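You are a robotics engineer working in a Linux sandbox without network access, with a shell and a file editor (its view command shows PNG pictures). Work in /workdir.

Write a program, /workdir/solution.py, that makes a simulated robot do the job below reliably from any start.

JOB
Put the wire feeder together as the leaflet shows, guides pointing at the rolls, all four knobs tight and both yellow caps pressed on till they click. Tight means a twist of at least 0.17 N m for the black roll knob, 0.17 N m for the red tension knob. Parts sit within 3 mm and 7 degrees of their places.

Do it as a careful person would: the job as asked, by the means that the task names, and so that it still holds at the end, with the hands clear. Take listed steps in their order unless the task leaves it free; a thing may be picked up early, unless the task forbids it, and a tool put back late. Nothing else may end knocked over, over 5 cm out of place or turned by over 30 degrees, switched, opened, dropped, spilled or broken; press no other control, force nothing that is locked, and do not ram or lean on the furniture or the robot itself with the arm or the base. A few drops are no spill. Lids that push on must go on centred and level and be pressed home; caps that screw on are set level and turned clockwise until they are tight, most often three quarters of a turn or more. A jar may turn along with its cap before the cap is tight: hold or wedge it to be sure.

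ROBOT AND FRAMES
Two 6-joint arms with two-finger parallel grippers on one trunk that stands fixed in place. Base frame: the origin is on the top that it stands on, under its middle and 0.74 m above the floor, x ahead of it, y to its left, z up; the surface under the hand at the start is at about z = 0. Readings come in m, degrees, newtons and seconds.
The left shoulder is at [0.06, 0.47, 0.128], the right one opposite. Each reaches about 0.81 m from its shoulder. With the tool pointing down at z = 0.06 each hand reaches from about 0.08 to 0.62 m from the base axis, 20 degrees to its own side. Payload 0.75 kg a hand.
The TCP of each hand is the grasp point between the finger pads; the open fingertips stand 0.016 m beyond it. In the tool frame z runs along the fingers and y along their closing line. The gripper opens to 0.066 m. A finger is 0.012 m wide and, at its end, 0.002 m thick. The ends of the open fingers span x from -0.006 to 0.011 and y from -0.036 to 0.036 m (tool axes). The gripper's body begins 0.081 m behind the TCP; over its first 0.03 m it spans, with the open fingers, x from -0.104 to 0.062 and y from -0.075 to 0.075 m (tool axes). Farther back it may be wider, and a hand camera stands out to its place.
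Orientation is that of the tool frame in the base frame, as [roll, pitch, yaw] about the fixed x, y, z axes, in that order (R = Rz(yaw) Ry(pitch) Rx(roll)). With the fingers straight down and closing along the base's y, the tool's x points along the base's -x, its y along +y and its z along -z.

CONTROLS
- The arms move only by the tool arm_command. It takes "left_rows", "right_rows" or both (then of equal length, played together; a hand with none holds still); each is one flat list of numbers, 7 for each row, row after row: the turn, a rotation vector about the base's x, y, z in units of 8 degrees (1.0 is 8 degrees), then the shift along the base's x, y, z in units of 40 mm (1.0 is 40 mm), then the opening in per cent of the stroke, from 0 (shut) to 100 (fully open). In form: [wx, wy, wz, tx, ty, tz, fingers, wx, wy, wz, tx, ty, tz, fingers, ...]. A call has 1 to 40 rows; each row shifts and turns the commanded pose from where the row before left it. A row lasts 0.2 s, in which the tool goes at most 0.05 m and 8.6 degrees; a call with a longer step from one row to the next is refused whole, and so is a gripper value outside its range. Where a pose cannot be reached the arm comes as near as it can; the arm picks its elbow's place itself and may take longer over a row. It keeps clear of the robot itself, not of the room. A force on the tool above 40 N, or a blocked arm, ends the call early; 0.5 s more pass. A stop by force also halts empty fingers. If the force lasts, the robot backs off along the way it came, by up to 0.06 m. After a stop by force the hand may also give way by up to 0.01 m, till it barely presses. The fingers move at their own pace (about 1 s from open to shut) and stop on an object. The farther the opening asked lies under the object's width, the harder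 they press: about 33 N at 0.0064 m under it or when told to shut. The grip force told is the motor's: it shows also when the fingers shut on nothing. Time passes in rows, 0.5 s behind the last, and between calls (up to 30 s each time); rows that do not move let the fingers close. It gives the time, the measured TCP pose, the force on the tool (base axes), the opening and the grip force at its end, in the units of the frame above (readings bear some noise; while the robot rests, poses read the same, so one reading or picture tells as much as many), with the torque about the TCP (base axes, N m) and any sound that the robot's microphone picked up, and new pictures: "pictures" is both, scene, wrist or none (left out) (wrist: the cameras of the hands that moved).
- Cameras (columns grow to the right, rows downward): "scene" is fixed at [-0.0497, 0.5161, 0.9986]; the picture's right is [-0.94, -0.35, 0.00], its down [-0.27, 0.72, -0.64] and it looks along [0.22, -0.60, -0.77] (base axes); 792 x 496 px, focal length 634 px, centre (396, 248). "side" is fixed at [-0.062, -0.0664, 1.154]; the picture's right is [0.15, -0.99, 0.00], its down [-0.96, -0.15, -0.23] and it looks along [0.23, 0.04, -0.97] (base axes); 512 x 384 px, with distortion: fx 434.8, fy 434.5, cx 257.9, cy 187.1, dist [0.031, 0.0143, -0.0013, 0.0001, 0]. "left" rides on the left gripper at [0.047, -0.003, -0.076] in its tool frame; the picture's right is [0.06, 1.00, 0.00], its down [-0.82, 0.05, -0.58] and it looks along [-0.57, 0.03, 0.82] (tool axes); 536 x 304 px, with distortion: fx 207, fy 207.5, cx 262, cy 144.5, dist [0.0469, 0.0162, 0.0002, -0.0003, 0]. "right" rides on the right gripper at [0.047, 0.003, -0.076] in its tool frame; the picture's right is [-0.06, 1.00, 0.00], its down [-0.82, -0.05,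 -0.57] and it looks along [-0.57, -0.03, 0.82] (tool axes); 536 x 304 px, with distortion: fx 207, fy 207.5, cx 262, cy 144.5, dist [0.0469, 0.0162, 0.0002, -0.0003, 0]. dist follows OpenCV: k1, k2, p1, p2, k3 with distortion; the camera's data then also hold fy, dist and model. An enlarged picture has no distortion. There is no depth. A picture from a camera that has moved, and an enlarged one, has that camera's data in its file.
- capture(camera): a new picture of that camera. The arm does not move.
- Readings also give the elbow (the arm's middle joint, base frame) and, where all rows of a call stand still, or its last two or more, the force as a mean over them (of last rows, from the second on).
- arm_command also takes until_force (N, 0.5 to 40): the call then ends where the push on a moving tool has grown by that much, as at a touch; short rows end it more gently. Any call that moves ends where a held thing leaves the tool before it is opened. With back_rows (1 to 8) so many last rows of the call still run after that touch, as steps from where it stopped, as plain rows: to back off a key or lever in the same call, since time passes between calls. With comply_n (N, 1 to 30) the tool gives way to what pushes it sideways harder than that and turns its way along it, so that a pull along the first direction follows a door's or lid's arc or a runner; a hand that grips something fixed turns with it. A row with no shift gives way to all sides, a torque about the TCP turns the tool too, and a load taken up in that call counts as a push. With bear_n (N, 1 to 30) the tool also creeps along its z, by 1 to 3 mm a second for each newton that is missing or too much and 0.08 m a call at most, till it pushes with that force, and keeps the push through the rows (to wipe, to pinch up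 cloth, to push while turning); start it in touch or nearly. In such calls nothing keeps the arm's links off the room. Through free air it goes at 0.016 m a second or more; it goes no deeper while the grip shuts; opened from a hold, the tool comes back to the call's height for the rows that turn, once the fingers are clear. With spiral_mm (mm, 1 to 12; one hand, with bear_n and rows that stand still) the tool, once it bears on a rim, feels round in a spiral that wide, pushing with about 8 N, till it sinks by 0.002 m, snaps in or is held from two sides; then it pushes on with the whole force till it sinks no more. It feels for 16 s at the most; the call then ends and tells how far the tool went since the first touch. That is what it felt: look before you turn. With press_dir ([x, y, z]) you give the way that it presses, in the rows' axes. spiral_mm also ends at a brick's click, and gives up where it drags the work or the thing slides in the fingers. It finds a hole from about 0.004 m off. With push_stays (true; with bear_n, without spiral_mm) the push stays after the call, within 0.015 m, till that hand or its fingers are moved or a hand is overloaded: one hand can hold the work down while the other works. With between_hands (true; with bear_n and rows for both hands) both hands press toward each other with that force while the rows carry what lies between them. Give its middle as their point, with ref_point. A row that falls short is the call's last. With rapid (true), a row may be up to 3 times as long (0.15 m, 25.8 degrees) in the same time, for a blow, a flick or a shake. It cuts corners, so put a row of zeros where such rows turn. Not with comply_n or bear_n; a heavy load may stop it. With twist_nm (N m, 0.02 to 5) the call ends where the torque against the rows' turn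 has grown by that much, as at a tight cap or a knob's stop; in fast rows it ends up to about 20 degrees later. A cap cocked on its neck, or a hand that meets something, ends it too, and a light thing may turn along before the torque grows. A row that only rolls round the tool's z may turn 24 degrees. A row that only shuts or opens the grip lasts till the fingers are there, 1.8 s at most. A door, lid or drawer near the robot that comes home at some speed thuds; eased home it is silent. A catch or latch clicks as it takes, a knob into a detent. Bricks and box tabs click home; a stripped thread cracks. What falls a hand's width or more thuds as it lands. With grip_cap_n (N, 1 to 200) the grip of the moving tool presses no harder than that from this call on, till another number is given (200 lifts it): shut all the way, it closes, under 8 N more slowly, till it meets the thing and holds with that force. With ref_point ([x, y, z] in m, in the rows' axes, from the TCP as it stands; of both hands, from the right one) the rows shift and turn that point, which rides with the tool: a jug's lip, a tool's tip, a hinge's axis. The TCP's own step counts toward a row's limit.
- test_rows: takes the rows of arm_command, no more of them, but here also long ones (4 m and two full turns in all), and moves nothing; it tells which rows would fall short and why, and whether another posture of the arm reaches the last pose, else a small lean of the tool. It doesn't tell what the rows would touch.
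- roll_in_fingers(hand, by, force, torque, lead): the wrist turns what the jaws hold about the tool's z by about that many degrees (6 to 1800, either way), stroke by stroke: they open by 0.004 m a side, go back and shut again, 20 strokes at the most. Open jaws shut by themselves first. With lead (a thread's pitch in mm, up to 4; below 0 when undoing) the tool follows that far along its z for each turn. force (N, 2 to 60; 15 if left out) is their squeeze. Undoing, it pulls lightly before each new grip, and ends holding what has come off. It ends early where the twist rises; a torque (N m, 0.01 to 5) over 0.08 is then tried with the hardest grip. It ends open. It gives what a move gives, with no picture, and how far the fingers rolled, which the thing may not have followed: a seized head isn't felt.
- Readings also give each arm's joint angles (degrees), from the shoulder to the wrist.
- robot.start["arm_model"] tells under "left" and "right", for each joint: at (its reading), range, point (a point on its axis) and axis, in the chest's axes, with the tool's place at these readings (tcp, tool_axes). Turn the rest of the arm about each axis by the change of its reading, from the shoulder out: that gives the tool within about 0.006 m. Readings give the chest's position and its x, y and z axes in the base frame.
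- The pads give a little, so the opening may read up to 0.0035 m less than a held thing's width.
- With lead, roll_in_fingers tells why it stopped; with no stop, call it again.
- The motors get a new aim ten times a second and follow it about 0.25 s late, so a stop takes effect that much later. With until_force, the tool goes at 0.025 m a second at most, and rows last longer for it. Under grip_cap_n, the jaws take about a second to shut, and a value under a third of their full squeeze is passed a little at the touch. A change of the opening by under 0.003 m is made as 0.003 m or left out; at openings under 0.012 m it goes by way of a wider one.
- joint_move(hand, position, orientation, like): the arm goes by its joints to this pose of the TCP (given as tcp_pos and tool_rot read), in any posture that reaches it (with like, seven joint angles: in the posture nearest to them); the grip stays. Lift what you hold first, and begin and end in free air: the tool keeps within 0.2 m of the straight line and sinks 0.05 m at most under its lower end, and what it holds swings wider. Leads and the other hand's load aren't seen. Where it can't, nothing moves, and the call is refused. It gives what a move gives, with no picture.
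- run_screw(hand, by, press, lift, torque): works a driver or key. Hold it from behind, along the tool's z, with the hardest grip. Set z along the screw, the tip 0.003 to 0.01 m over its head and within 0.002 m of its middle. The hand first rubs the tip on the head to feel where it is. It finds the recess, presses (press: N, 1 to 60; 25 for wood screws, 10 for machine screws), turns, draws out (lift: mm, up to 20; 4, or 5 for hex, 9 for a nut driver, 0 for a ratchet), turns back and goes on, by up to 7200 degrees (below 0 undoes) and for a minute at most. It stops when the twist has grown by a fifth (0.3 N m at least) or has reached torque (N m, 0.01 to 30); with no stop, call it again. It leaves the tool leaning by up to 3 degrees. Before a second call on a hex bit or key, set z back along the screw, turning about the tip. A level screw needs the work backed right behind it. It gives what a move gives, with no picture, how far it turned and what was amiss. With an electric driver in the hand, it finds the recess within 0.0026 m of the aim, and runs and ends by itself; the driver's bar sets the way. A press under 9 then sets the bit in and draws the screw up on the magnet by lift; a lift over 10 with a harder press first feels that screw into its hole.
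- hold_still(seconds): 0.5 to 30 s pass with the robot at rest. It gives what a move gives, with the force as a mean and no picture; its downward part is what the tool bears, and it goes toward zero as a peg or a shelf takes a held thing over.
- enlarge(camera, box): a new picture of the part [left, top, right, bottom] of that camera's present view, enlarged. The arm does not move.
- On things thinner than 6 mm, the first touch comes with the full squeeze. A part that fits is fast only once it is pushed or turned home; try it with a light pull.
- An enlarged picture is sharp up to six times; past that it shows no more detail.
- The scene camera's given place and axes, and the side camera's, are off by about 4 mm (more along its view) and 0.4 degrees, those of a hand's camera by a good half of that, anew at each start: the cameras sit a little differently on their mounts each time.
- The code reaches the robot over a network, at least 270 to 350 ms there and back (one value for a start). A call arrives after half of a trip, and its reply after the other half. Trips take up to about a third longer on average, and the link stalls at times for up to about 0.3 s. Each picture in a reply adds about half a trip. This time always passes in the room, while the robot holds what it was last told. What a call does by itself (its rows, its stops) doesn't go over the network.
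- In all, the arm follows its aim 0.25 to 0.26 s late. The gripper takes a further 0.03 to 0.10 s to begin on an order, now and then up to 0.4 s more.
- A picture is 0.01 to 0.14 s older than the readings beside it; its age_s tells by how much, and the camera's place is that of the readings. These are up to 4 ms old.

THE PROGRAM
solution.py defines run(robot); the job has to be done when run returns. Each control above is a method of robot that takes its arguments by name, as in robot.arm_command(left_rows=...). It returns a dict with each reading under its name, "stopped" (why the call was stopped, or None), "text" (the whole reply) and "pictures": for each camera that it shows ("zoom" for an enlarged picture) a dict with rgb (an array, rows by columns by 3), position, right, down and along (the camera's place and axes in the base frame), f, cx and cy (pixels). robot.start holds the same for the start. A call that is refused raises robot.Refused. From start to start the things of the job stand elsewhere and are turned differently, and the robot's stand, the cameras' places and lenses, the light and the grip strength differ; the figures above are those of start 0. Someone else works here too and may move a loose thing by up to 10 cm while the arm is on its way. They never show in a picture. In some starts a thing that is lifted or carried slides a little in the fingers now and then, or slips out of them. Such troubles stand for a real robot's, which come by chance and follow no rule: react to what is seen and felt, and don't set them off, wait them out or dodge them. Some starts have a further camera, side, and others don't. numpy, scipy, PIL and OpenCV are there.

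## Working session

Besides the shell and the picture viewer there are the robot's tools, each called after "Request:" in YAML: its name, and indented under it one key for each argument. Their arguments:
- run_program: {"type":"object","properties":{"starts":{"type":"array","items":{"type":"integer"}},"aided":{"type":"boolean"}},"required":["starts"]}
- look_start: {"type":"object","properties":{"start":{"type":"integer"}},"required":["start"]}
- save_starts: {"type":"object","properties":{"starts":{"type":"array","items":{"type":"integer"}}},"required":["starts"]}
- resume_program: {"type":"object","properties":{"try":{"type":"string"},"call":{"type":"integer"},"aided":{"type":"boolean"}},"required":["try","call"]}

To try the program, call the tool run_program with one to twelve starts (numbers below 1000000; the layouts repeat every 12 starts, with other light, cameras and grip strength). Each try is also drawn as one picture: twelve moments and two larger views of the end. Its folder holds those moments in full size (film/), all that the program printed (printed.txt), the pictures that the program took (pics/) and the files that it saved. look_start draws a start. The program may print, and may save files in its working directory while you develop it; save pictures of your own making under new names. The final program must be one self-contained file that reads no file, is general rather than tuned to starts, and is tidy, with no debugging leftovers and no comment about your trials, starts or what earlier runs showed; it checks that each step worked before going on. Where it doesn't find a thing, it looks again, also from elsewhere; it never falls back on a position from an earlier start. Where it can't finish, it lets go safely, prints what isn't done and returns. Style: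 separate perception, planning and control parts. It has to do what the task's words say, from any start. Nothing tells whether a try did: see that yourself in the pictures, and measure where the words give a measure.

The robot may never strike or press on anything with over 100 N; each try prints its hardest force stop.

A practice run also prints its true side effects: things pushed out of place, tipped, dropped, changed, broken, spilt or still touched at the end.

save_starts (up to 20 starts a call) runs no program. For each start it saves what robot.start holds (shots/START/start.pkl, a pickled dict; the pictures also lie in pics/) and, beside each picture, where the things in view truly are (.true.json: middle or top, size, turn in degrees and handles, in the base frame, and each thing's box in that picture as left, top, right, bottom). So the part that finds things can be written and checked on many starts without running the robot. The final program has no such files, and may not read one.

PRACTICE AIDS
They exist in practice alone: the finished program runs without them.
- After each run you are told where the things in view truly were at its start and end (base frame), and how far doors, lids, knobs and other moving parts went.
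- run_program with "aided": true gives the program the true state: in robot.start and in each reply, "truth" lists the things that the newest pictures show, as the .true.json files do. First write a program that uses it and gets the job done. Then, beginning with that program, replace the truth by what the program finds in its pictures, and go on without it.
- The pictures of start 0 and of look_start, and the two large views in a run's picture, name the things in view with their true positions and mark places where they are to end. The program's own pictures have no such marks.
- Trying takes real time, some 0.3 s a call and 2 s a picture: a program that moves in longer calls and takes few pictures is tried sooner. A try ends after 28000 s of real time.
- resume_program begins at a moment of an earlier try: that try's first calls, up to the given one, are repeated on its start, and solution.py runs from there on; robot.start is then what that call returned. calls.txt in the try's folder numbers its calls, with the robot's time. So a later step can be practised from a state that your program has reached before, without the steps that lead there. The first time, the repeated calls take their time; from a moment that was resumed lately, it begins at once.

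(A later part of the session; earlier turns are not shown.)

```bash
cd /workdir; cat src/40_* src/45_* src/50_*
```

```text
# =============================================================================
# Perception: where the hand truly is
# =============================================================================

class Calibration:
    """Learns from pictures of the plate and the fingers how an arm differs from its readings.

    A Kalman filter over the joints' offsets, their sag, the camera's mount, the plate's place
    and a small rest error of the tool that holds only near the posture where it was seen.
    """

    OFFSETS, SAG, MOUNT, PLATE, REST = slice(0, 6), slice(6, 8), slice(8, 14), slice(14, 20), slice(20, 26)
    SPREAD = np.r_[np.array([0.7, 0.7, 0.7, 2.5, 2.5, 2.5]) * DEG, [0.15 * DEG] * 2,
                   [0.3 * DEG] * 3, [2.5 * MM] * 3,
                   [0.02 * DEG] * 2, 1.5 * DEG, [10 * MM] * 2, 0.3 * MM,
                   [0.12 * DEG] * 3, [0.4 * MM] * 3]

    def __init__(self, chain, mount):
        self.chain, self.stated_mount = chain, mount
        self.begin(frame(-Z))

    def begin(self, plate):
        """Starts to learn afresh, from a rough pose of the plate."""
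        self.first_plate = plate
        self.state = np.zeros(len(self.SPREAD))
        self.covariance = np.diag(self.SPREAD ** 2)
        self.last_angles = self.chain.rest

    def _nearness(self, angles):
        return np.exp(-np.linalg.norm((angles - self.last_angles) * (2, 2, 2, 2, 2, 1)))

    def tool(self, angles, state=None):
        """The tool's true pose at these readings of the joints."""
        state = self.state if state is None else state
        pose, points, _ = self.chain.place(angles)
        true = angles + state[self.OFFSETS]
        true[1:3] += state[self.SAG] * np.linalg.norm(pose[:2, 3] - points[1:3, :2], axis=1) / 0.3
        return nudged(self.chain.pose(true), self._nearness(angles) * state[self.REST])

    def mount(self, state=None):
        return nudged(self.stated_mount, (self.state if state is None else state)[self.MOUNT])

    def plate(self, state=None):
        return nudged(self.first_plate, (self.state if state is None else state)[self.PLATE])

    def angles_for(self, pose, guess):
        """The readings at which the tool truly has this pose, or None where there are none near the guess."""
        angles, miss = self.chain.solve(pose, guess)
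        for _ in range(3):
            if miss > 0.02:
                return None
            angles, miss = self.chain.solve(pose @ inverse(self.tool(angles)) @ self.chain.pose(angles), angles)
        return angles if miss < 1e-4 else None

    def _observe(self, view, solid, seen_at, screens, least_support):
        """Fits a solid whose pose in the camera's frame is seen_at(state), and learns from the fit."""
        expected = seen_at(self.state)
        slopes = np.column_stack([step_between(expected, seen_at(self.state + 1e-5 * change))
                                  for change in np.eye(len(self.state))]) / 1e-5
        noise = scatter(0.03, 0.1)
        doubt = slopes @ self.covariance @ slopes.T + noise
        guesses = 40 if doubt[:3, :3].trace() > (1.5 * DEG) ** 2 else 1
        fit = locate(view, solid, expected, 2 * doubt, screens, guesses)
        if fit.support < least_support or fit.count < 40:
            print('   no fit', round(fit.support, 2), fit.count)  #D
            return False
        information = 0.3 * fit.information
        weight = np.linalg.solve(np.eye(6) + information @ doubt, information)
        miss = step_between(expected, fit.pose)
        print('   fit', round(fit.support, 2), fit.count, 'chi2', round(miss @ weight @ miss, 1), miss[:3] / DEG, miss[3:] / MM)  #D
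        if miss @ weight @ miss > 60:
            return False
        gain = self.covariance @ slopes.T @ weight
        self.state = self.state + gain @ miss
        self.covariance = self.covariance - gain @ slopes @ self.covariance
        return True

    def see_fingers(self, view, opening):
        return self._observe(view, finger_shapes(opening), lambda state: inverse(self.mount(state)), (), 0.6)

    def see_plate(self, view, angles, screens, least_support):
        keep = np.ones(len(self.state))
        keep[self.REST] = self._nearness(angles)
        self.state, self.last_angles = self.state * keep, angles
        self.covariance = self.covariance * np.outer(keep, keep) + np.diag((1 - keep ** 2) * self.SPREAD ** 2)

        def seen_at(state):
            return inverse(self.tool(angles, state) @ self.mount(state)) @ self.plate(state)
        return self._observe(view, PLATE, seen_at, screens, least_support)
# =============================================================================
# Perception: what stands on the bench
# =============================================================================

class Bench:
    """What is known of the things on the table; it learns from each picture of the hand camera."""

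    def __init__(self, calibration):
        self.calibration = calibration
        self.leaflets = []
        self.loose = []
        self.fitted = []
        self.upset = set()
        self.times_seen = np.zeros(len(TABLE_GRID))
        self.times_bare = np.zeros(len(TABLE_GRID))

    def learn_from(self, other):
        """Takes over what the other hand knows of the bench, but for the loose parts, which each hand has to see itself."""
        self.leaflets, self.fitted, self.upset, self.loose = other.leaflets, other.fitted, other.upset, []
        self.times_seen, self.times_bare = other.times_seen, other.times_bare

    def seat(self, step):
        return self.calibration.plate() @ step.seat

    def solids(self, but=None):
        """Everything that is in the way of the hand or of the view, as (shape, pose)."""
        fixed = [(PLATE, self.calibration.plate()), (TRUNK, frame()), (ARM_BASE, frame(self.calibration.chain.shoulder * (1, 1, 0)))]
        return (fixed + [(LEAFLET, pose) for pose in self.leaflets]
                + [(step.kind.shape, self.seat(step)) for step in self.fitted if step is not but]
                + [(part.kind.shape, part.pose) for part in self.loose if part is not but])

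    def screens(self, view, but=None, margin=1.5 * MM):
        return [(shape, inverse(view.pose) @ pose, margin) for shape, pose in self.solids(but)]

    def needed(self):
        return [step.kind for step in LEAFLET_STEPS if step not in self.fitted]

    def parts_of(self, kind):
        """The likeliest loose parts of a kind, no more of them than the job still needs."""
        return sorted((part for part in self.loose if part.kind is kind), key=lambda part: -part.likeness)[:self.needed().count(kind)]

    def missing(self):
        """The kinds of which fewer parts are known than the job still needs."""
        return [kind for kind in dict.fromkeys(self.needed()) if len(self.parts_of(kind)) < self.needed().count(kind)]

    def take_in(self, picture, angles, opening, held=None, least_support=0.44):
        """Turns a picture of the hand camera into a view with its true pose, learning from the plate in it."""
        calibration, view = self.calibration, View(picture)
        view.leave_out(finger_shapes(opening), calibration.mount())
        view.pose = calibration.tool(angles) @ calibration.mount()
        screens = self.screens(view)[1:]
        if held:
            screens.append((held.kind.shape, inverse(calibration.mount()) @ held.pose, 4 * MM))
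        view.shows_plate = calibration.see_plate(view, angles, screens, least_support)
        view.pose = calibration.tool(angles) @ calibration.mount()
        view.marks = Colours(view).marks
        return view

    def see_held(self, picture, opening, held):
        """Measures how a part sits in the fingers, where it may slide along the pads and turn between them."""
        mount, view = self.calibration.mount(), View(picture)
        yaw = 0.01 if not held.kind.period else 3 if held.kind is ROLL else 0.4
        doubt = about_point(scatter((0.4, 4, yaw), (2, 0.3, 2)), held.pose[:3, 3] - PINCH)
        fit = locate(view, held.kind.shape, inverse(mount) @ held.pose, in_axes(doubt, mount[:3, :3].T),
                     [(finger_shapes(opening), inverse(mount), 0.3 * MM)], 30)
        moved = step_between(held.pose, mount @ fit.pose)  #D
        print('   held', round(fit.support, 2), fit.count, moved[:3] / DEG, moved[3:] / MM)  #D
        held.pose = mount @ fit.pose

    def see_seated(self, view, step):
        """The part that should be on a step's seat as a view shows it, or None if the view can't tell."""
        kind, to_camera, screens = step.kind, inverse(view.pose), self.screens(view, step, 0)
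        expected = to_camera @ self.seat(step)
        if np.linalg.norm(expected[:3, 3]) > 0.22 or len(EdgeSet(view, kind.shape, expected, screens)) < 90:
            return None
        doubt = in_axes(scatter((2, 2, 3 if kind.period else 0.01), (0.7, 0.7, 3)), to_camera[:3, :3])
        fit = locate(view, kind.shape, expected, doubt, screens)
        for amiss in [frame((step.rest or step.entry) * Z)] + [upright((0, 0, 0), np.pi)] * (kind.period > np.pi):
            other = locate(view, kind.shape, expected @ amiss, doubt, screens)
            if other.support > fit.support + 0.08 and other.count > 0.7 * fit.count:
                fit = other
        part = Part(kind, view.pose @ fit.pose, support=fit.support)
        patch = Patch(view, view.marks[kind.colour], part.middle, kind.shape.radius, PLATE_HEIGHT, self.solids(but=step))
        part.share, part.contrast = patch.judge(kind, part.pose)
        found = step_between(self.seat(step), part.pose)  #D
        print('   seated', step, '|', round(fit.support, 2), fit.count, found[:3] / DEG, found[3:] / MM, round(part.share, 2), round(part.contrast, 2))  #D
        return part

    def table_in(self, view):
        """How well a view shows each point of the table's grid (0 to 1)."""
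        eye, points = view.pose[:3, 3], TABLE_GRID + 5 * MM * Z
        shown = view.shows(view.pixels_of_base(points), 12)
        shown[shown] = ~hidden_by(self.solids(), eye, points[shown], 3 * MM)
        return shown * ramp(np.linalg.norm(points - eye, axis=1), 0.45, 0.3)

    def open_table(self):
        """Which points of the table's grid lie clear of everything known."""
        return np.min([shape.clearance(carry(inverse(pose), TABLE_GRID + 5 * MM * Z)) for shape, pose in self.solids()], axis=0) > 0

    def bare_table(self):
        """Which points of the table's grid lie well inside what was seen to be bare table."""
        doubtful = TABLE_GRID[self.times_bare <= 0.6 * self.times_seen + 0.1]
        inside = (np.abs(TABLE_GRID - TABLE_GRID.mean(axis=0)) < np.ptp(TABLE_GRID, axis=0) / 2 - 0.04)[:, :2].all(axis=1)
        return inside & (cKDTree(doubtful).query(TABLE_GRID)[0] > 0.032)

    def rests(self, kind):
        return kind.rests if kind in self.upset else kind.rests[:1]

    def _see_again(self, view, mark, part):
        """Measures a loose part anew where a view shows it better than any before, and forgets it if it isn't there."""
        ahead, solids = carry(inverse(view.pose), part.middle), self.solids(but=part)
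        if np.linalg.norm(ahead) > 0.42 or unit(ahead)[2] < 0.55:
            return
        patch = Patch(view, mark, part.middle, part.kind.shape.radius, part.level, solids)
        seen = Part(part.kind, part.pose, patch.distance, *patch.judge(part.kind, part.pose))
        better = seen.sharpness > 1.1 * part.sharpness
        if seen.share > 0.45 and (better or seen.contrast < 0.25):
            found = match_part(view, mark, part.kind, np.r_[part.middle[:2], part.level], self.rests(part.kind), solids)
            print('   again', part.kind.name, *np.round([found.distance, found.share, found.contrast, found.support], 2), (found.middle - part.middle) / MM)  #D
            if found.likeness > 0.95 and found.support > 0.3:
                vars(part).update(vars(found))
            elif seen.share > 0.65:
                print('   FORGET', part.kind.name, part.middle / MM)  #D
                self.loose.remove(part)

    def scan(self, view):
        """Brings the list of loose parts up to date with what a view shows."""
        eye, marks, shown = view.pose[:3, 3], view.marks, self.table_in(view)
        self.times_seen += shown
        self.times_bare += shown * view.values(marks['wood'], TABLE_GRID)
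        for part in list(self.loose):
            self._see_again(view, marks[part.kind.colour], part)

        def covers(part, other):
            return hidden_by([(part.kind.shape, part.pose)], eye, 2 * other.middle[None] - eye, 0)[0]

        wanted = {kind: self.rests(kind) for kind in self.needed()}
        spotted = spot_parts(view, marks, wanted, self.solids(), self.calibration.plate())
        for part in sorted(spotted, key=lambda part: -part.likeness - 4 * part.kind.shape.radius):
            if (part.share > 0.7 and part.likeness > 1.08 and part.support > 0.37
                    and not any(covers(part, other) or covers(other, part) for other in self.loose)):
                print('   NEW', part.kind.name, *np.round([part.distance, part.share, part.contrast, part.support], 2), part.middle / MM, round(tilt_of(part.pose) / DEG))  #D
                self.loose.append(part)
# =============================================================================
# Planning: the arm's joints
# =============================================================================

class Chain:
    """The six turning joints of an arm, from the robot's own model.

    Angles are in radians and count in the right arm's sense; three joints of the left arm read the other way.
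    """

    USED = [0, 1, 3, 4, 5, 6]

    def __init__(self, start, side):
        model = start['arm_model'][side]
        chest = frame(start['chest position'], np.transpose(start['chest axes']))
        self.senses = np.array([-1, 1, 1, -1, 1, -1]) if side == 'left' else np.ones(6)
        self.rest = self.angles(model['at'])
        self.limits = np.sort(np.column_stack([self.angles(end) for end in np.transpose(model['range'])]))
        self.points = carry(chest, np.array(model['point'])[self.USED])
        self.axes = unit(np.array(model['axis'])[self.USED] @ chest[:3, :3].T) * self.senses[:, None]
        self.tool = chest @ frame(model['tcp'], Rotation.from_matrix(np.transpose(model['tool_axes'])).as_matrix())
        self.shoulder = self.points[1]
        upper, fore, hand = np.diff([*self.points[[1, 2, 4]], self.tool[:3, 3]], axis=0)
        self.upper_arm, self.forearm, self.hand = np.linalg.norm([upper, fore, hand], axis=1)
        self.crank = np.arctan2(np.cross(Z, upper) @ self.axes[1], upper[2]) - self.rest[1]

    def angles(self, readings):
        return np.array(readings)[self.USED] * DEG * self.senses

    def wrist(self, pose):
        """Where the wrist is, seen from the shoulder, when the tool has this pose."""
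        return pose[:3, 3] - self.hand * pose[:3, 2] - self.shoulder

    def elbow_up(self, pose):
        """About the angles that give a pose within reach, with the elbow up."""
        wrist = self.wrist(pose)
        reach, upper, fore = np.linalg.norm(wrist), self.upper_arm, self.forearm
        slope = np.arccos(wrist[2] / reach)
        shoulder = slope - np.arccos((reach ** 2 + upper ** 2 - fore ** 2) / (2 * reach * upper)) - self.crank
        forearm = slope + np.arccos((reach ** 2 + fore ** 2 - upper ** 2) / (2 * reach * fore))
        from_forearm = (turn(Z * heading(wrist)) @ turn(Y * forearm)).T @ pose[:3, :3]
        return np.array([heading(wrist), shoulder, forearm - shoulder, heading(from_forearm[:, 2]),
                         tilt_of(from_forearm), heading(from_forearm[2] * (-1, 1, 1))])

    def place(self, angles):
        """The tool's pose at these angles, and a point and the direction of each joint's axis."""
        moved, points, axes = np.eye(4), [], []
        for point, axis, angle in zip(self.points, self.axes, angles - self.rest):
            points.append(carry(moved, point))
            axes.append(moved[:3, :3] @ axis)
            rotation = turn(axis * angle)
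            moved = moved @ frame(point - rotation @ point, rotation)
        return moved @ self.tool, np.array(points), np.array(axes)

    def pose(self, angles):
        return self.place(angles)[0]

    def slopes(self, angles):
        """The tool's pose, and its step for a small turn of each joint."""
        pose, points, axes = self.place(angles)
        return pose, np.c_[axes, np.cross(axes, pose[:3, 3] - points)].T

    def solve(self, pose, guess):
        """The angles near a guess that give a pose, and by how much (m or rad) they miss it."""
        angles = np.array(guess, float)
        for _ in range(30):
            reached, slopes = self.slopes(angles)
            miss = step_between(reached, pose)
            if np.abs(miss).max() < 1e-5:
                break
            change = np.linalg.solve(slopes.T @ slopes + 1e-5 * np.eye(6), slopes.T @ miss)
            angles += change * min(1.0, 0.5 / np.abs(change).max())
        return angles, np.abs(miss).max()
```

```bash
cd /workdir; cat src/55_* src/60_*
```

```text
# =============================================================================
# Planning: grasps, routes and places to look from
# =============================================================================

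@dataclass
class Grasp:
    """A way to take hold of a part: the tool's pose, and the part's pose in the tool once it is held."""
    tool: np.ndarray
    hold: np.ndarray
    width: float
    firm: bool
    opening: float = FULL_OPENING
    hover: np.ndarray = None
    cost: float = 0.0


class Planner:
    """Chooses poses and ways for the hand that it can reach and that touch nothing."""

    REACH = 0.592
    HOVER = 42 * MM
    PITCHES = np.array([0, 12, 22, 32, 42, 48, 54]) * DEG
    ROLLS = np.array([0, 10, 18]) * DEG
    DETOUR, AWKWARD = 3.0, 10.0

    def __init__(self, bench):
        self.bench, self.calibration, self.chain = bench, bench.calibration, bench.calibration.chain
        self.shunned = []

    def posture(self, pose):
        """The joint readings for a true pose of the tool, or None where it has no comfortable ones."""
        if not 0.12 < np.linalg.norm(self.chain.wrist(pose)) < self.REACH:
            return None
        angles = self.calibration.angles_for(pose, self.chain.elbow_up(pose))
        if angles is None or angles[4] < 12 * DEG or abs(angles[3]) > 100 * DEG:
            return None
        return angles if (np.abs(self.chain.limits - angles[:, None]).min() > 4 * DEG
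                          and (np.clip(angles, *self.chain.limits.T) == angles).all()) else None

    def above(self, pose, rise):
        """The pose raised, and drawn toward the shoulder where it would be out of reach."""
        wrist = self.chain.wrist(pose) + rise * Z
        farthest = np.sqrt((self.REACH - MM) ** 2 - wrist[2] ** 2)
        return shifted(pose, rise * Z - wrist * (1, 1, 0) * max(0.0, 1 - farthest / np.hypot(*wrist[:2])))

    @staticmethod
    def clearance(points, solids):
        """The least distance of points from solids, up to 30 mm."""
        least = 30 * MM
        for shape, pose in solids:
            local = carry(inverse(pose), points)
            near = local[np.linalg.norm(local - shape.middle, axis=1) < shape.radius + least]
            if len(near):
                least = min(least, shape.clearance(near).min())
        return least

    def route(self, start, goal, opening, held=None):
        """Postures that lead to the goal over everything in the way, no higher than need be."""
        points, solids = hand_points(opening), self.bench.solids()
        if held:
            points = np.r_[points, carry(held.pose, held.kind.shape.points)]

        def room(pose):
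            placed = carry(pose, points)
            return min(self.clearance(placed, solids), placed[:, 2].min() - 25 * MM)

        ends = [self.calibration.tool(angles) for angles in (start, goal)]
        room_at_ends = np.array([room(pose) for pose in ends])

        def spare(pose):
            away = np.linalg.norm([pose[:3, 3] - end[:3, 3] for end in ends], axis=1)
            return room(pose) - min(22 * MM, (room_at_ends - 3 * MM + 0.2 * away).min())

        options = []
        for height in (0, 0.09, 0.12, 0.15, 0.19, 0.25, 0.32):
            vias = [self.posture(self.above(pose, height - pose[2, 3])) for pose in ends if pose[2, 3] < height]
            if any(via is None for via in vias):
                continue
            path = [*vias, goal]
            samples = np.concatenate([np.linspace(a, b, 3 + int(np.abs((b - a) * (1, 1, 1, 0.5, 0.5, 0.25)).max() / 0.04))
                                      for a, b in zip([start, *path], path)])
            options.append((min(spare(self.calibration.tool(angles)) for angles in samples), path))
            if options[-1][0] >= 0:
                break
        if options[-1][0] < 0: print('   ROUTE TIGHT', [round(o[0] / MM) for o in options])  #D
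        return max(options, key=lambda option: option[0])[1]

    def pinches(self, part, firm, pitch, roll):
        """The grasps of a part for which the tool leans this much from the vertical."""
        for spin, (point, closing, width) in itertools.product(part.kind.spins, part.kind.grips if firm else part.kind.spare_grips):
            pose = part.pose @ spin
            point, closing = carry(pose, point), pose[:3, :3] @ closing
            if abs(closing[2]) > 0.14:
                continue
            sides = (closing, -closing) if part.kind.period > np.pi else (closing,)
            for across, lean in itertools.product(sides, {(r, p, 0.0) for r in (-roll, roll) for p in (-pitch, pitch)}):
                down = unit(across[2] * across - Z)
                axes = np.column_stack([np.cross(across, down), across, down]) @ turn(lean)
                tool = frame(point - axes @ PINCH, axes)
                too_deep = max(0.0, 1.5 * MM - carry(tool, hand_points(width + 16 * MM))[:, 2].min()) / -axes[2, 2]
                if too_deep < 5.5 * MM:
                    tool = shifted(tool, -too_deep * axes[:, 2])
                    yield Grasp(tool, inverse(tool) @ turned_about(pose, point, turn_onto(across, axes[:, 1])), width, firm)

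    def failures_near(self, tool):
        return sum(np.linalg.norm(step_between(tool, pose) * (0.04, 0.04, 0.04, 1, 1, 1)) < 25 * MM for pose in self.shunned)

    def _weigh(self, grasp, solids, angles):
        """Sets a grasp's opening, hover posture and cost; tells whether it can be done."""
        hover_pose = self.above(grasp.tool, self.HOVER)
        grasp.hover = self.posture(hover_pose)
        if grasp.hover is None or abs(grasp.hover[5]) > 160 * DEG or self.posture(grasp.tool) is None:
            return False
        way_down = [nudged(grasp.tool, share * step_between(grasp.tool, hover_pose)) for share in (0, 0.4)]
        rooms = []
        for gap in (12 * MM, 8 * MM, 5 * MM, 3.5 * MM):
            opening = min(grasp.width + 2 * gap, FULL_OPENING)
            points = np.concatenate([carry(pose, hand_points(opening)) for pose in way_down])
            rooms.append((min(self.clearance(points, solids), 2 * gap), opening))
            if rooms[-1][0] > min(gap, 2 * gap - 8 * MM):
                break
        room, grasp.opening = max(rooms)
        cramped = 10 * np.exp(-room / (5 * MM)) if room > 0 else 10 - room / MM
        folded = 9 * max(0.0, grasp.hover[2] - 144 * DEG)
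        grasp.cost = cramped + folded + 0.15 * abs(grasp.hover[5] - angles[5]) + 1.5 * self.failures_near(grasp.tool)
        return room > -3 * MM

    def way_out(self, part):
        """The level shift that takes a part clear of what it touches before it is lifted, or None if it stands free."""
        solids = self.bench.solids(but=part)
        points = np.concatenate([carry(part.pose, part.kind.shape.points) + rise * Z for rise in (2 * MM, 12 * MM, 22 * MM)])
        if part.level > 10 * MM or self.clearance(points, solids) > 3 * MM:
            return None
        return max((turn(Z * way) @ X * 9 * MM for way in np.arange(0, 360, 30) * DEG), key=lambda shift: self.clearance(points + shift, solids))

    def placement(self, step, hold, angles):
        """The best way to bring a held part to its seat: (cost, turn of the part on the seat), or None."""
        pinch = carry(inverse(hold), PINCH)
        if tilt_of(FINGERS_DOWN @ hold) > 15 * DEG or np.linalg.norm(pinch[:2] - np.array(step.leading) * MM) > 12 * MM:
            return None
        out_of_view = carry(hold, step.kind.shape.points)[:, 0].max() > 45 * MM
        points, solids, options = hand_points(step.kind.grips[0][2] + 10 * MM), self.bench.solids(), []
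        for spin in step.kind.spins[::1 if step.kind.period else 3]:
            tool = self.bench.seat(step) @ spin @ inverse(hold)
            posture = self.posture(tool)
            if posture is not None and abs(posture[5]) < 160 * DEG:
                room = self.clearance(carry(tool, points) + (step.rest + 2 * MM) * Z, solids)
                if room > 0:
                    options.append((4 * np.exp(-room / (2 * MM)) + 0.15 * abs(posture[5] - angles[5]) + 1.5 * out_of_view, spin))
        return min(options, key=lambda option: option[0], default=None)

    @staticmethod
    def best_rest(kind, hold, width):
        """The most upright way in which a part held like this can be laid on the table."""
        depths = [-carry(rest @ inverse(hold), hand_points(width + 20 * MM))[:, 2].min() for rest in kind.rests]
        return kind.rests[np.argmin(np.maximum(depths, 4 * MM))]

    def grasp_for(self, part, step, angles):
        """The best grasp of a part, or None. One that can't take it straight to its seat has the cost of a detour."""
        def least_cost(firm, pitch, roll):
            return 3 * pitch + 12 * roll + (0 if firm and np.hypot(pitch, roll) < 15 * DEG else self.DETOUR)

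        solids, best = self.bench.solids(but=part), None
        for way in sorted(itertools.product((True, False), self.PITCHES, self.ROLLS), key=lambda way: least_cost(*way)):
            for grasp in self.pinches(part, *way):
                rest = self.best_rest(part.kind, grasp.hold, grasp.width)
                cost = least_cost(*way) + 2 * self.DETOUR * tilt_of(rest)
                if (best and cost >= best.cost) or not self._weigh(grasp, solids, angles):
                    continue
                grasp.cost += cost
                if cost < self.DETOUR and not (best and grasp.cost >= best.cost):
                    placement = self.placement(step, grasp.hold, grasp.hover)
                    grasp.cost += min(placement[0], 0.9 * self.DETOUR) if placement else self.DETOUR
                if not best or grasp.cost < best.cost:
                    best = grasp
            if best and best.cost <= least_cost(*way):
                break
        return best

    def set_down(self, held, width, angles, taker):
        """A pose for a held part on a free spot of the table within easy reach of the taker's arm, or None."""
        solids, here = self.bench.solids(), self.calibration.tool(angles)[:3, 3]
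        spots = TABLE_GRID[self.bench.bare_table()]
        room = np.min([shape.clearance(carry(inverse(pose), spots + 5 * MM * Z)) for shape, pose in solids], axis=0)
        merit = np.minimum(room - held.kind.shape.radius, 45 * MM) - 0.05 * np.linalg.norm(spots - here, axis=1)
        for chain in (self.chain, taker):
            merit -= np.maximum(np.abs(np.linalg.norm((spots - chain.shoulder)[:, :2], axis=1) - 0.36) - 0.15, 0)
        merit -= np.maximum(0.19 - np.linalg.norm(spots, axis=1), 0)
        points, rest = hand_points(min(width + 24 * MM, FULL_OPENING)), self.best_rest(held.kind, held.pose, width)
        for spot in spots[np.argsort(-merit)[:90:3]]:
            options = []
            for yaw in np.arange(0, 360, 30) * DEG:
                pose = upright(spot, yaw) @ rest
                tool = pose @ inverse(held.pose)
                posture = self.posture(tool)
                if (posture is not None and not self.failures_near(tool) and self.posture(self.above(tool, self.HOVER)) is not None
                        and self.clearance(np.r_[carry(tool, points), carry(pose, held.kind.shape.points)], solids) > 12 * MM):
                    options.append((abs(posture[5] - angles[5]) + abs(posture[3]), pose))
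            if options:
                return min(options, key=lambda option: option[0])[1]
        return None

    def lookouts(self):
        """Postures high over the table, from which to look for the feeder."""
        return [self.posture(upright((0.25, y, 0.25), np.pi) @ FINGERS_DOWN) for y in (-0.25, -0.08, -0.45, -0.25)]

    def bearings(self):
        """Poses of the tool from which to look at the plate, each reckoned from what is known of it by then."""
        for shift, askew in (((-0.06, 0, 0.2), 0), ((-0.02, -0.1, 0.17), -24), ((0, -0.07, 0.09), 5),
                             ((-0.03, 0.06, 0.16), 23), ((0, 0.05, 0.085), 5)):
            plate = self.calibration.plate()[:3, 3]
            place = self.above(frame(plate + shift) @ FINGERS_DOWN, 0)[:3, 3]
            yield upright(place, heading(place - plate) + askew * DEG) @ FINGERS_DOWN

    def inspections(self, step, angles):
        """Postures from which to look down on a step's seat, the nearest first."""
        place = self.bench.seat(step)[:3, 3] + 85 * MM * Z
        postures = (self.posture(upright(place, yaw) @ FINGERS_DOWN) for yaw in np.arange(45, 360, 90) * DEG)
        return sorted((posture for posture in postures if posture is not None), key=lambda posture: abs(posture[5] - angles[5]))

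    def viewpoints(self):
        """Poses of the tool from which to look over the table."""
        foot, inward = self.chain.shoulder * (1, 1, 0), -np.sign(self.chain.shoulder[1]) * Z
        return [upright(foot + turn(inward * way) @ (out, 0, 0.19), yaw) @ FINGERS_DOWN
                for out in (0.2, 0.3, 0.4, 0.5) for way in np.arange(0, 111, 15) * DEG for yaw in np.arange(0, 360, 45) * DEG]

    def best_viewpoint(self, view, viewpoints, interest, angles):
        """Takes from a list the viewpoint that shows most of the table's points of interest, and gives its posture."""
        points, solids, mount = hand_points(FULL_OPENING), self.bench.solids(), self.calibration.mount()
        here = self.calibration.tool(angles)

        def gain(pose):
            grid = carry(inverse(pose @ mount), TABLE_GRID)
            effort = np.abs(step_between(here, pose)) @ (0.1, 0.1, 0.1, 1, 1, 1)
            return (interest * view.shows(view.pixels(grid), 12) * ramp(np.linalg.norm(grid, axis=1), 0.5, 0.3)).sum() / (2 + effort)

        viewpoints.sort(key=gain)
        while viewpoints:
            pose = viewpoints.pop()
            posture = self.posture(pose)
            if posture is not None and self.clearance(carry(pose, points), solids) >= 30 * MM:
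                return posture
        return None
# =============================================================================
# Control: the arm
# =============================================================================

class Setback(Exception):
    """A move didn't work out; the step is taken up again after a fresh look."""


class Arm:
    """Moves one arm and its fingers, and keeps its latest readings.

    Every move counts from where the arm is measured to be, which takes out its sag. A joint trails
    its command by its SLACK, so one that changes direction is given that much ahead.
    """

    ROW_TURN, ROW_ROLL, ROW_SHIFT = 8 * DEG, 23 * DEG, 40 * MM
    SLACK = np.array([0.12, 0.58, 0.45, 0.12, 0.2, 0.2]) * DEG
    STIFFNESS = 2.3 / MM
    STILL = np.zeros(6)

    def __init__(self, robot, side):
        self.robot, self.side = robot, side
        self.chain = Chain(robot.start, side)
        self.aperture = 100.0
        self.commanded_axis = None
        self.sounds = []
        self._take(robot.start)

    def _take(self, reply):
        self.reply = reply
        pose = frame(self.reading('tcp_pos'), Rotation.from_euler('xyz', self.reading('tool_rot') * DEG).as_matrix())
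        self.angles = self.chain.solve(pose, self.chain.angles(self.reading('joint angles')))[0]
        self.opening = float(self.reading('grip_width'))
        self.load, self.twist = self.reading('ft_force')[2], self.reading('ft_torque')[2]
        shortfall = reply.get(f'{self.side} hand out of reach, approached as far as the arm can', '')
        self.stopped = reply['stopped'] or (shortfall if "robot's body" in shortfall else None)
        if self.commanded_axis is None or self.stopped:
            self.commanded_axis, self.trailing = pose[:3, 2], np.zeros(6)
        if reply.get('heard'):
            self.sounds.append(str(reply['heard']))
        if reply.get('heard') or self.stopped: print('   >>', reply.get('heard'), '|', self.stopped)  #D

    def reading(self, name):
        return np.array(self.reply[f'{self.side}_{name}'], float)

    def picture(self):
        return self.robot.capture(camera=self.side)['pictures'][self.side]

    def send(self, steps, **options):
        """Plays steps of the tool (rotation vector and shift), one to a row; gives why it stopped, if it did."""
        steps = np.reshape(steps, (-1, 6))
        rows = np.c_[steps[:, :3] / self.ROW_TURN, steps[:, 3:] / self.ROW_SHIFT, np.full(len(steps), self.aperture)]
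        try:
            reply = self.robot.arm_command(**{f'{self.side}_rows': rows.ravel().tolist()}, **options)
        except self.robot.Refused as refusal:
            self.commanded_axis = self.chain.pose(self.angles)[:3, 2]
            raise Setback(f'a move was refused: {refusal}') from refusal
        for step in steps:
            self.commanded_axis = turn(step[:3]) @ self.commanded_axis
        self._take(reply)
        return self.stopped

    def follow(self, path, pace=1.0, **options):
        """Goes through a list of postures; gives why it stopped, if it did."""
        steps = []
        for start, end in zip([self.angles, *path], path):
            lead = np.clip(self.trailing + self.SLACK * (end - start) / (0.6 * DEG), -self.SLACK, self.SLACK) - self.trailing
            self.trailing += lead
            count, excess = 1, np.inf
            while excess > 1:
                poses = [self.chain.pose(angles) for angles in np.linspace(start, end, count + 1)]
                leg = np.array([step_between(*pair) for pair in zip(poses, poses[1:])])
                excess = max(np.linalg.norm(leg[:, :3], axis=1).max() / self.ROW_TURN,
                             np.linalg.norm(leg[:, 3:], axis=1).max() / (pace * self.ROW_SHIFT))
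                count = max(count + 1, int(count * excess))
            steps += [step_between(poses[0], self.chain.pose(start + lead)), *leg]
        steps.append(self.STILL)
        return next(filter(None, (self.send(steps[i:i + 40], **options) for i in range(0, len(steps), 40))), None)

    def roll(self, angle, sink=0.0, **options):
        """Turns the tool about its own axis, clockwise as seen from behind; gives why it stopped, if it did."""
        count = int(abs(angle) / self.ROW_ROLL) + 1
        return self.send([np.r_[self.commanded_axis * angle, -sink * Z] / count] * count, **options)

    def bear(self, force, rows, steps=(), **options):
        """Sinks for so many rows, until the tool bears down with this force, and keeps that up through the steps."""
        return self.send([self.STILL] * rows + list(steps), bear_n=force, press_dir=[0.0, 0.0, -1.0], **options)

    def set_opening(self, opening):
        """The opening that the fingers take during the next move."""
        self.aperture = float(np.clip(100 * opening / FULL_OPENING, 0, 100))

    def open(self, opening):
        """Opens the fingers; from a hold it first takes its push off them."""
        if self.aperture == 0:
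            if self.load > 6:
                self.send([np.r_[0, 0, 0, (self.load - 3) / self.STIFFNESS * Z] / 2] * 2)
            self.trailing = np.zeros(6)
        self.set_opening(opening)
        self.send([self.STILL])

    def shut(self, force=200):
        self.set_opening(0)
        self.send([self.STILL] * 2, grip_cap_n=force)

    def grips(self, width):
        return abs(self.opening + MM - width) < 4 * MM
```

```bash
cd /workdir; cat src/65_*
```

```text
# =============================================================================
# Control: looking, fetching and putting down
# =============================================================================

class Hand:
    """A hand with its camera: it checks each move, and knows what it holds. A helper passes it what it can't get at."""

    def __init__(self, robot, side, helper=None):
        self.arm, self.helper = Arm(robot, side), helper
        self.home = self.arm.angles
        pictures = robot.start['pictures']
        self.first_shot = (pictures[side], self.home, self.arm.opening)
        self.view = View(pictures[side])
        self.fixed_views = [View(pictures[name]) for name in ('scene', 'side') if name in pictures]
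        self.calibration = Calibration(self.arm.chain, inverse(self.arm.chain.pose(self.home)) @ self.view.pose)
        self.bench = Bench(self.calibration)
        self.planner = Planner(self.bench)
        self.held = self.grasp = self.lost_at = None
        self.times_helped = Counter()

    def tool(self):
        return self.calibration.tool(self.arm.angles)

    # ---- looking

    def look(self):
        """Takes a picture with the hand camera and learns from it about the held part or the loose ones."""
        picture = self.arm.picture()
        self.view = self.bench.take_in(picture, self.arm.angles, self.arm.opening, self.held)
        if self.held:
            self.bench.see_held(picture, self.arm.opening, self.held)
        else:
            self.bench.scan(self.view)
        return self.view

    def find_feeder(self):
        """The rough pose of the feeder's plate, looked for from more places if need be."""
        views = [*self.fixed_views, self.view]
        for posture in self.planner.lookouts():
            plate = find_plate(views)
            if plate is not None:
                return plate
            self.travel(posture)
            views.append(View(self.arm.picture()))
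        raise Setback('the feeder is nowhere to be seen')

    def get_bearings(self, plate):
        """Looks at the plate, whose pose is roughly known, to learn the arm's errors; notes the leaflets and parts in view."""
        arm, bench, shots = self.arm, self.bench, []
        self.calibration.begin(plate)
        print('  plate', self.calibration.plate()[:3, 3] / MM, heading(self.calibration.plate()[:3, 0]) / DEG)  #D
        for pose in self.planner.bearings():
            posture = self.planner.posture(pose)
            if posture is not None:
                self.travel(posture, FULL_OPENING)
                shots.append((arm.picture(), arm.angles, arm.opening))
                self.calibration.see_fingers(View(shots[-1][0]), arm.opening)
                self.view = bench.take_in(*shots[-1], least_support=0.6)
        for least_support in (0.5, 0.42):
            views = [bench.take_in(*shot, least_support=least_support) for shot in shots]
            if all(view.shows_plate for view in views):
                break
        if sum(view.shows_plate for view in views) < 3:
            raise Setback('the feeder is not where it seemed to be')
        own_views = [*views, bench.take_in(*self.first_shot, least_support=1.0)]
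        bench.leaflets = find_leaflets(own_views + self.fixed_views, [1.0] * len(own_views) + [0.3] * len(self.fixed_views))
        for self.view in views:
            bench.scan(self.view)

    def survey(self):
        self.get_bearings(self.find_feeder())
        self.search(self.bench.missing())

    def search(self, kinds, near=None, looks=12):
        """Looks over the table, or around a given place, until no part of these kinds is missing."""
        interest = 1.0 / (1 + 10 * self.bench.times_seen) if near is None else np.exp(-np.linalg.norm(TABLE_GRID - near, axis=1) / 0.06)
        interest = interest * self.bench.open_table()
        viewpoints = self.planner.viewpoints()
        for _ in range(looks):
            if not set(kinds) & set(self.bench.missing()):
                return
            print('  search', [k.name for k in self.bench.missing()])  #D
            self.travel(self.planner.best_viewpoint(self.view, viewpoints, interest, self.arm.angles), FULL_OPENING)
            interest = interest * (1 - 0.9 * self.bench.table_in(self.look()))

    # ---- moving

    def move(self, path, pace=1.0, **options):
        stopped = self.arm.follow(path, pace, **options)
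        self.check_hold()
        if stopped:
            raise Setback(stopped)

    def check_hold(self):
        """Makes sure that the held part is still between the fingers as it was taken."""
        if not self.held or (self.arm.grips(self.grasp.width) and not self.arm.stopped):
            return
        self.arm.shut()
        if self.arm.grips(self.grasp.width):
            return
        self.bench.upset.add(self.held.kind)
        if self.arm.opening > 2 * MM:
            self.grasp.width, self.grasp.firm = self.arm.opening + MM, False
            raise Setback('the part has shifted in the fingers')
        self.held, self.lost_at = None, self.tool()[:3, 3] * (1, 1, 0)
        raise Setback('the part has slipped out of the fingers')

    def travel(self, posture, opening=None):
        """Goes to a posture over whatever is in the way, the fingers taking a new opening as it goes."""
        if posture is None:
            raise Setback('a pose is out of reach')
        if opening:
            self.arm.set_opening(opening)
        self.move(self.planner.route(self.arm.angles, posture, max(opening or 0, self.arm.opening), self.held))

    def go(self, pose, pace, **options):
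        """A short, straight move; gives how far the tool ends from the pose."""
        posture = self.calibration.angles_for(pose, self.arm.angles)
        if posture is None:
            raise Setback('a pose is out of reach')
        self.move([posture], pace, **options)
        miss = step_between(pose, self.tool())  #D
        print(f"   t={self.arm.reply['t']} miss", miss[:3] / DEG, miss[3:] / MM, 'F', self.arm.reading('ft_force'))  #D
        return self.tool()[:3, 3] - pose[:3, 3]

    def rise(self, height):
        self.go(self.planner.above(self.tool(), height), 0.4)

    def lower_to(self, pose, tolerance, last_leg):
        """Comes down to a pose in stages, each making up for where the soft joints left the one before."""
        for again in range(3):
            if again:
                self.go(self.planner.above(pose, last_leg + 20 * MM), 0.4)
            if np.hypot(*self.go(self.planner.above(pose, last_leg), 0.25)[:2]) > 3.5 * MM:
                self.go(self.planner.above(pose, last_leg - 3 * MM), 0.12)
            miss = self.go(pose, 0.12, until_force=20)
            if miss[2] > 2 * MM and self.arm.load < 9:
                miss = self.go(pose, 0.12, until_force=20)
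            if miss[2] > 4 * MM and self.arm.load > 9:
                raise Setback('something is in the way')
            if np.hypot(*miss[:2]) < tolerance and miss[2] < 5 * MM:
                break
        return miss

    def recover(self):
        """After a setback: draws the hand up and takes a fresh look."""
        if not self.held:
            self.arm.open(self.arm.opening + 10 * MM * (self.arm.aperture == 0))
        if self.tool()[2, 3] < 0.14:
            self.rise(50 * MM)
        if not self.held:
            self.arm.open(FULL_OPENING)
        self.look()

    def persist(self, name, action, *arguments, tries=8):
        """Tries an action until it goes through without a setback."""
        for again in range(tries):
            try:
                if again:
                    self.recover()
                return action(*arguments)
            except Setback as setback:
                print(f'{name}: {setback}')
                print('  SETBACK at call', len(self.arm.robot.log) - 1)  #D
        raise Setback(f'{name} went wrong too often')

    @contextmanager
    def attempt(self, tool, kind):
        """If what is tried with a part at a pose of the tool goes wrong, that pose is shunned, and the part may have tipped."""
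        try:
            yield
        except Setback:
            self.planner.shunned.append(tool)
            self.bench.upset.add(kind)
            raise

    # ---- fetching

    def can_be_helped(self, part, step):
        """Whether the part lies on the helper's side, and the helper hasn't failed with it time and again."""
        return (self.helper is not None and self.times_helped[step] < 2
                and min((self, self.helper), key=lambda hand: np.linalg.norm(hand.arm.chain.shoulder - part.middle)) is self.helper)

    def get_help(self, part, step):
        """Stands back while the helper moves a part to where this hand can take it."""
        print('  HELP', part.middle / MM, 'call', len(self.arm.robot.log) - 1)  #D
        helper = self.helper
        self.times_helped[step] += 1
        self.withdraw()
        helper.bench.learn_from(self.bench)
        self.lost_at = helper.lost_at = part.middle * (1, 1, 0)
        try:
            helper.persist('finding the feeder', helper.get_bearings, self.calibration.plate(), tries=2)
            self.lost_at = helper.persist(step, helper.pass_on, step, self.arm.chain, tries=4)
        finally:
            helper.withdraw()

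    def pass_on(self, step, taker):
        """Moves a part for the step to where another arm can take it; gives that place."""
        if not self.held:
            self.pick_up(step)
        self.set_down(taker)
        return self.tool()[:3, 3] * (1, 1, 0)

    def choose(self, step):
        """The part that is best to take for a step, and the grasp for it; one that lies on the feeder comes first."""
        for looks in (10, 20):
            near, self.lost_at = self.lost_at, None
            self.search([step.kind], near, looks)
            grasps = {part: self.planner.grasp_for(part, step, self.arm.angles) for part in self.bench.parts_of(step.kind)}
            costs = {part: grasp.cost - 100 * (part.level > 10 * MM) if grasp else np.inf for part, grasp in grasps.items()}
            for part in sorted(costs, key=costs.get):
                passed = costs[part] > Planner.AWKWARD and self.can_be_helped(part, step)
                if grasps[part] and not passed:
                    return part, grasps[part]
                print('  NO GRASP', part.middle / MM, tilt_of(part.pose) / DEG, costs[part])  #D
                self.bench.loose.remove(part)
                if passed:
                    self.get_help(part, step)
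                    return self.choose(step)
        self.bench.upset.add(step.kind)
        raise Setback('no such part was found where the hand can take it')

    def reach_for(self, step):
        """Brings the hand over a part for the step and measures it anew: gives the part, and the grasp for it."""
        for _ in range(6):
            part, grasp = self.choose(step)
            self.travel(grasp.hover, grasp.opening)
            planned_at, part.distance = part.pose, np.inf
            self.look()
            seen_at = min((part.pose @ spin for spin in part.kind.spins), key=lambda pose: np.linalg.norm(pose - planned_at))
            if part.distance == np.inf:
                print('  GONE' if part not in self.bench.loose else '  UNSEEN')  #D
                self.lost_at = planned_at[:3, 3] * (1, 1, 0)
                self.planner.shunned.append(grasp.tool)
                self.bench.loose = [other for other in self.bench.loose if other is not part]
            elif np.abs(step_between(planned_at, seen_at) * (0.05, 0.05, 0.05, 1, 1, 1)).max() < 6 * MM:
                grasp.tool = seen_at @ inverse(planned_at) @ grasp.tool
                return part, grasp
        raise Setback('the part does not stay where it was seen')

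    def pick_up(self, step):
        """Takes hold of a part for the step and lifts it."""
        part, grasp = self.reach_for(step)
        print('  grasp', grasp.tool[:3, 3] / MM, 'lean', round(180 - tilt_of(grasp.tool) / DEG), 'q', grasp.hover / DEG, 'open', grasp.opening / MM, 'cost', round(grasp.cost, 2))  #D
        with self.attempt(grasp.tool, part.kind):
            miss = self.lower_to(grasp.tool, 2.5 * MM, 22 * MM)
            if max(np.hypot(*miss[:2]), miss[2]) > 5 * MM:
                raise Setback('the fingers did not get down beside the part')
            self.arm.shut()
            print('   width', self.arm.opening / MM, self.arm.reading('grip_force'))  #D
            if not self.arm.grips(grasp.width):
                raise Setback('the fingers did not close on the part')
        aside = self.planner.way_out(part)
        self.bench.loose.remove(part)
        self.held, self.grasp = Part(part.kind, shifted(grasp.hold, (inverse(self.tool()) @ grasp.tool)[:3, 3] * (1, 0, 1))), grasp
        if aside is not None:
            print('  ASIDE', aside / MM)  #D
            self.go(shifted(self.tool(), aside + 3 * MM * Z), 0.12)
        self.rise(self.planner.HOVER)
        self.look()

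    def let_go(self, gap=5 * MM):
        """Opens the fingers a little, draws them up without brushing the part, and looks down on it."""
        holding, self.held = self.tool(), None
        self.arm.open(self.arm.opening + MM + 2 * gap)
        self.go(self.planner.above(holding, 55 * MM), 0.35)
        self.arm.open(FULL_OPENING)
        self.look()

    def set_down(self, taker=None):
        """Stands the held part on a free spot of the table, for its own arm or another to take."""
        spot = self.planner.set_down(self.held, self.grasp.width, self.arm.angles, taker or self.arm.chain)
        if spot is None:
            raise Setback('there is no free spot to set the part down')
        print('  set down at', spot[:3, 3] / MM, tilt_of(spot) / DEG)  #D
        with self.attempt(spot @ inverse(self.held.pose), self.held.kind):
            self.travel(self.planner.posture(self.planner.above(spot @ inverse(self.held.pose), self.planner.HOVER)))
            self.look()
            self.lower_to(shifted(spot @ inverse(self.held.pose), 4 * MM * Z), 6 * MM, 15 * MM)
        self.arm.bear(4, 5)
        place = (self.tool() @ self.held.pose)[:3, 3]
        print('   down', (place - spot[:3, 3]) / MM)  #D
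        self.bench.loose.append(Part(self.held.kind, shifted(spot, (place - spot[:3, 3]) * (1, 1, 0))))
        self.let_go(10 * MM)

    def withdraw(self):
        """Puts down what it still holds, if need be right where it is, and goes back high over the table to where it started."""
        if self.held:
            with suppress(Setback):
                self.set_down()
        with suppress(Setback):
            if self.held:
                self.arm.bear(4, 30)
            if self.arm.aperture == 0:
                self.let_go()
            if self.tool()[2, 3] < 0.18:
                self.travel(self.planner.posture(self.planner.above(self.tool(), 0.2 - self.tool()[2, 3])), FULL_OPENING)
        with suppress(Setback):
            self.travel(self.home, FULL_OPENING)
```

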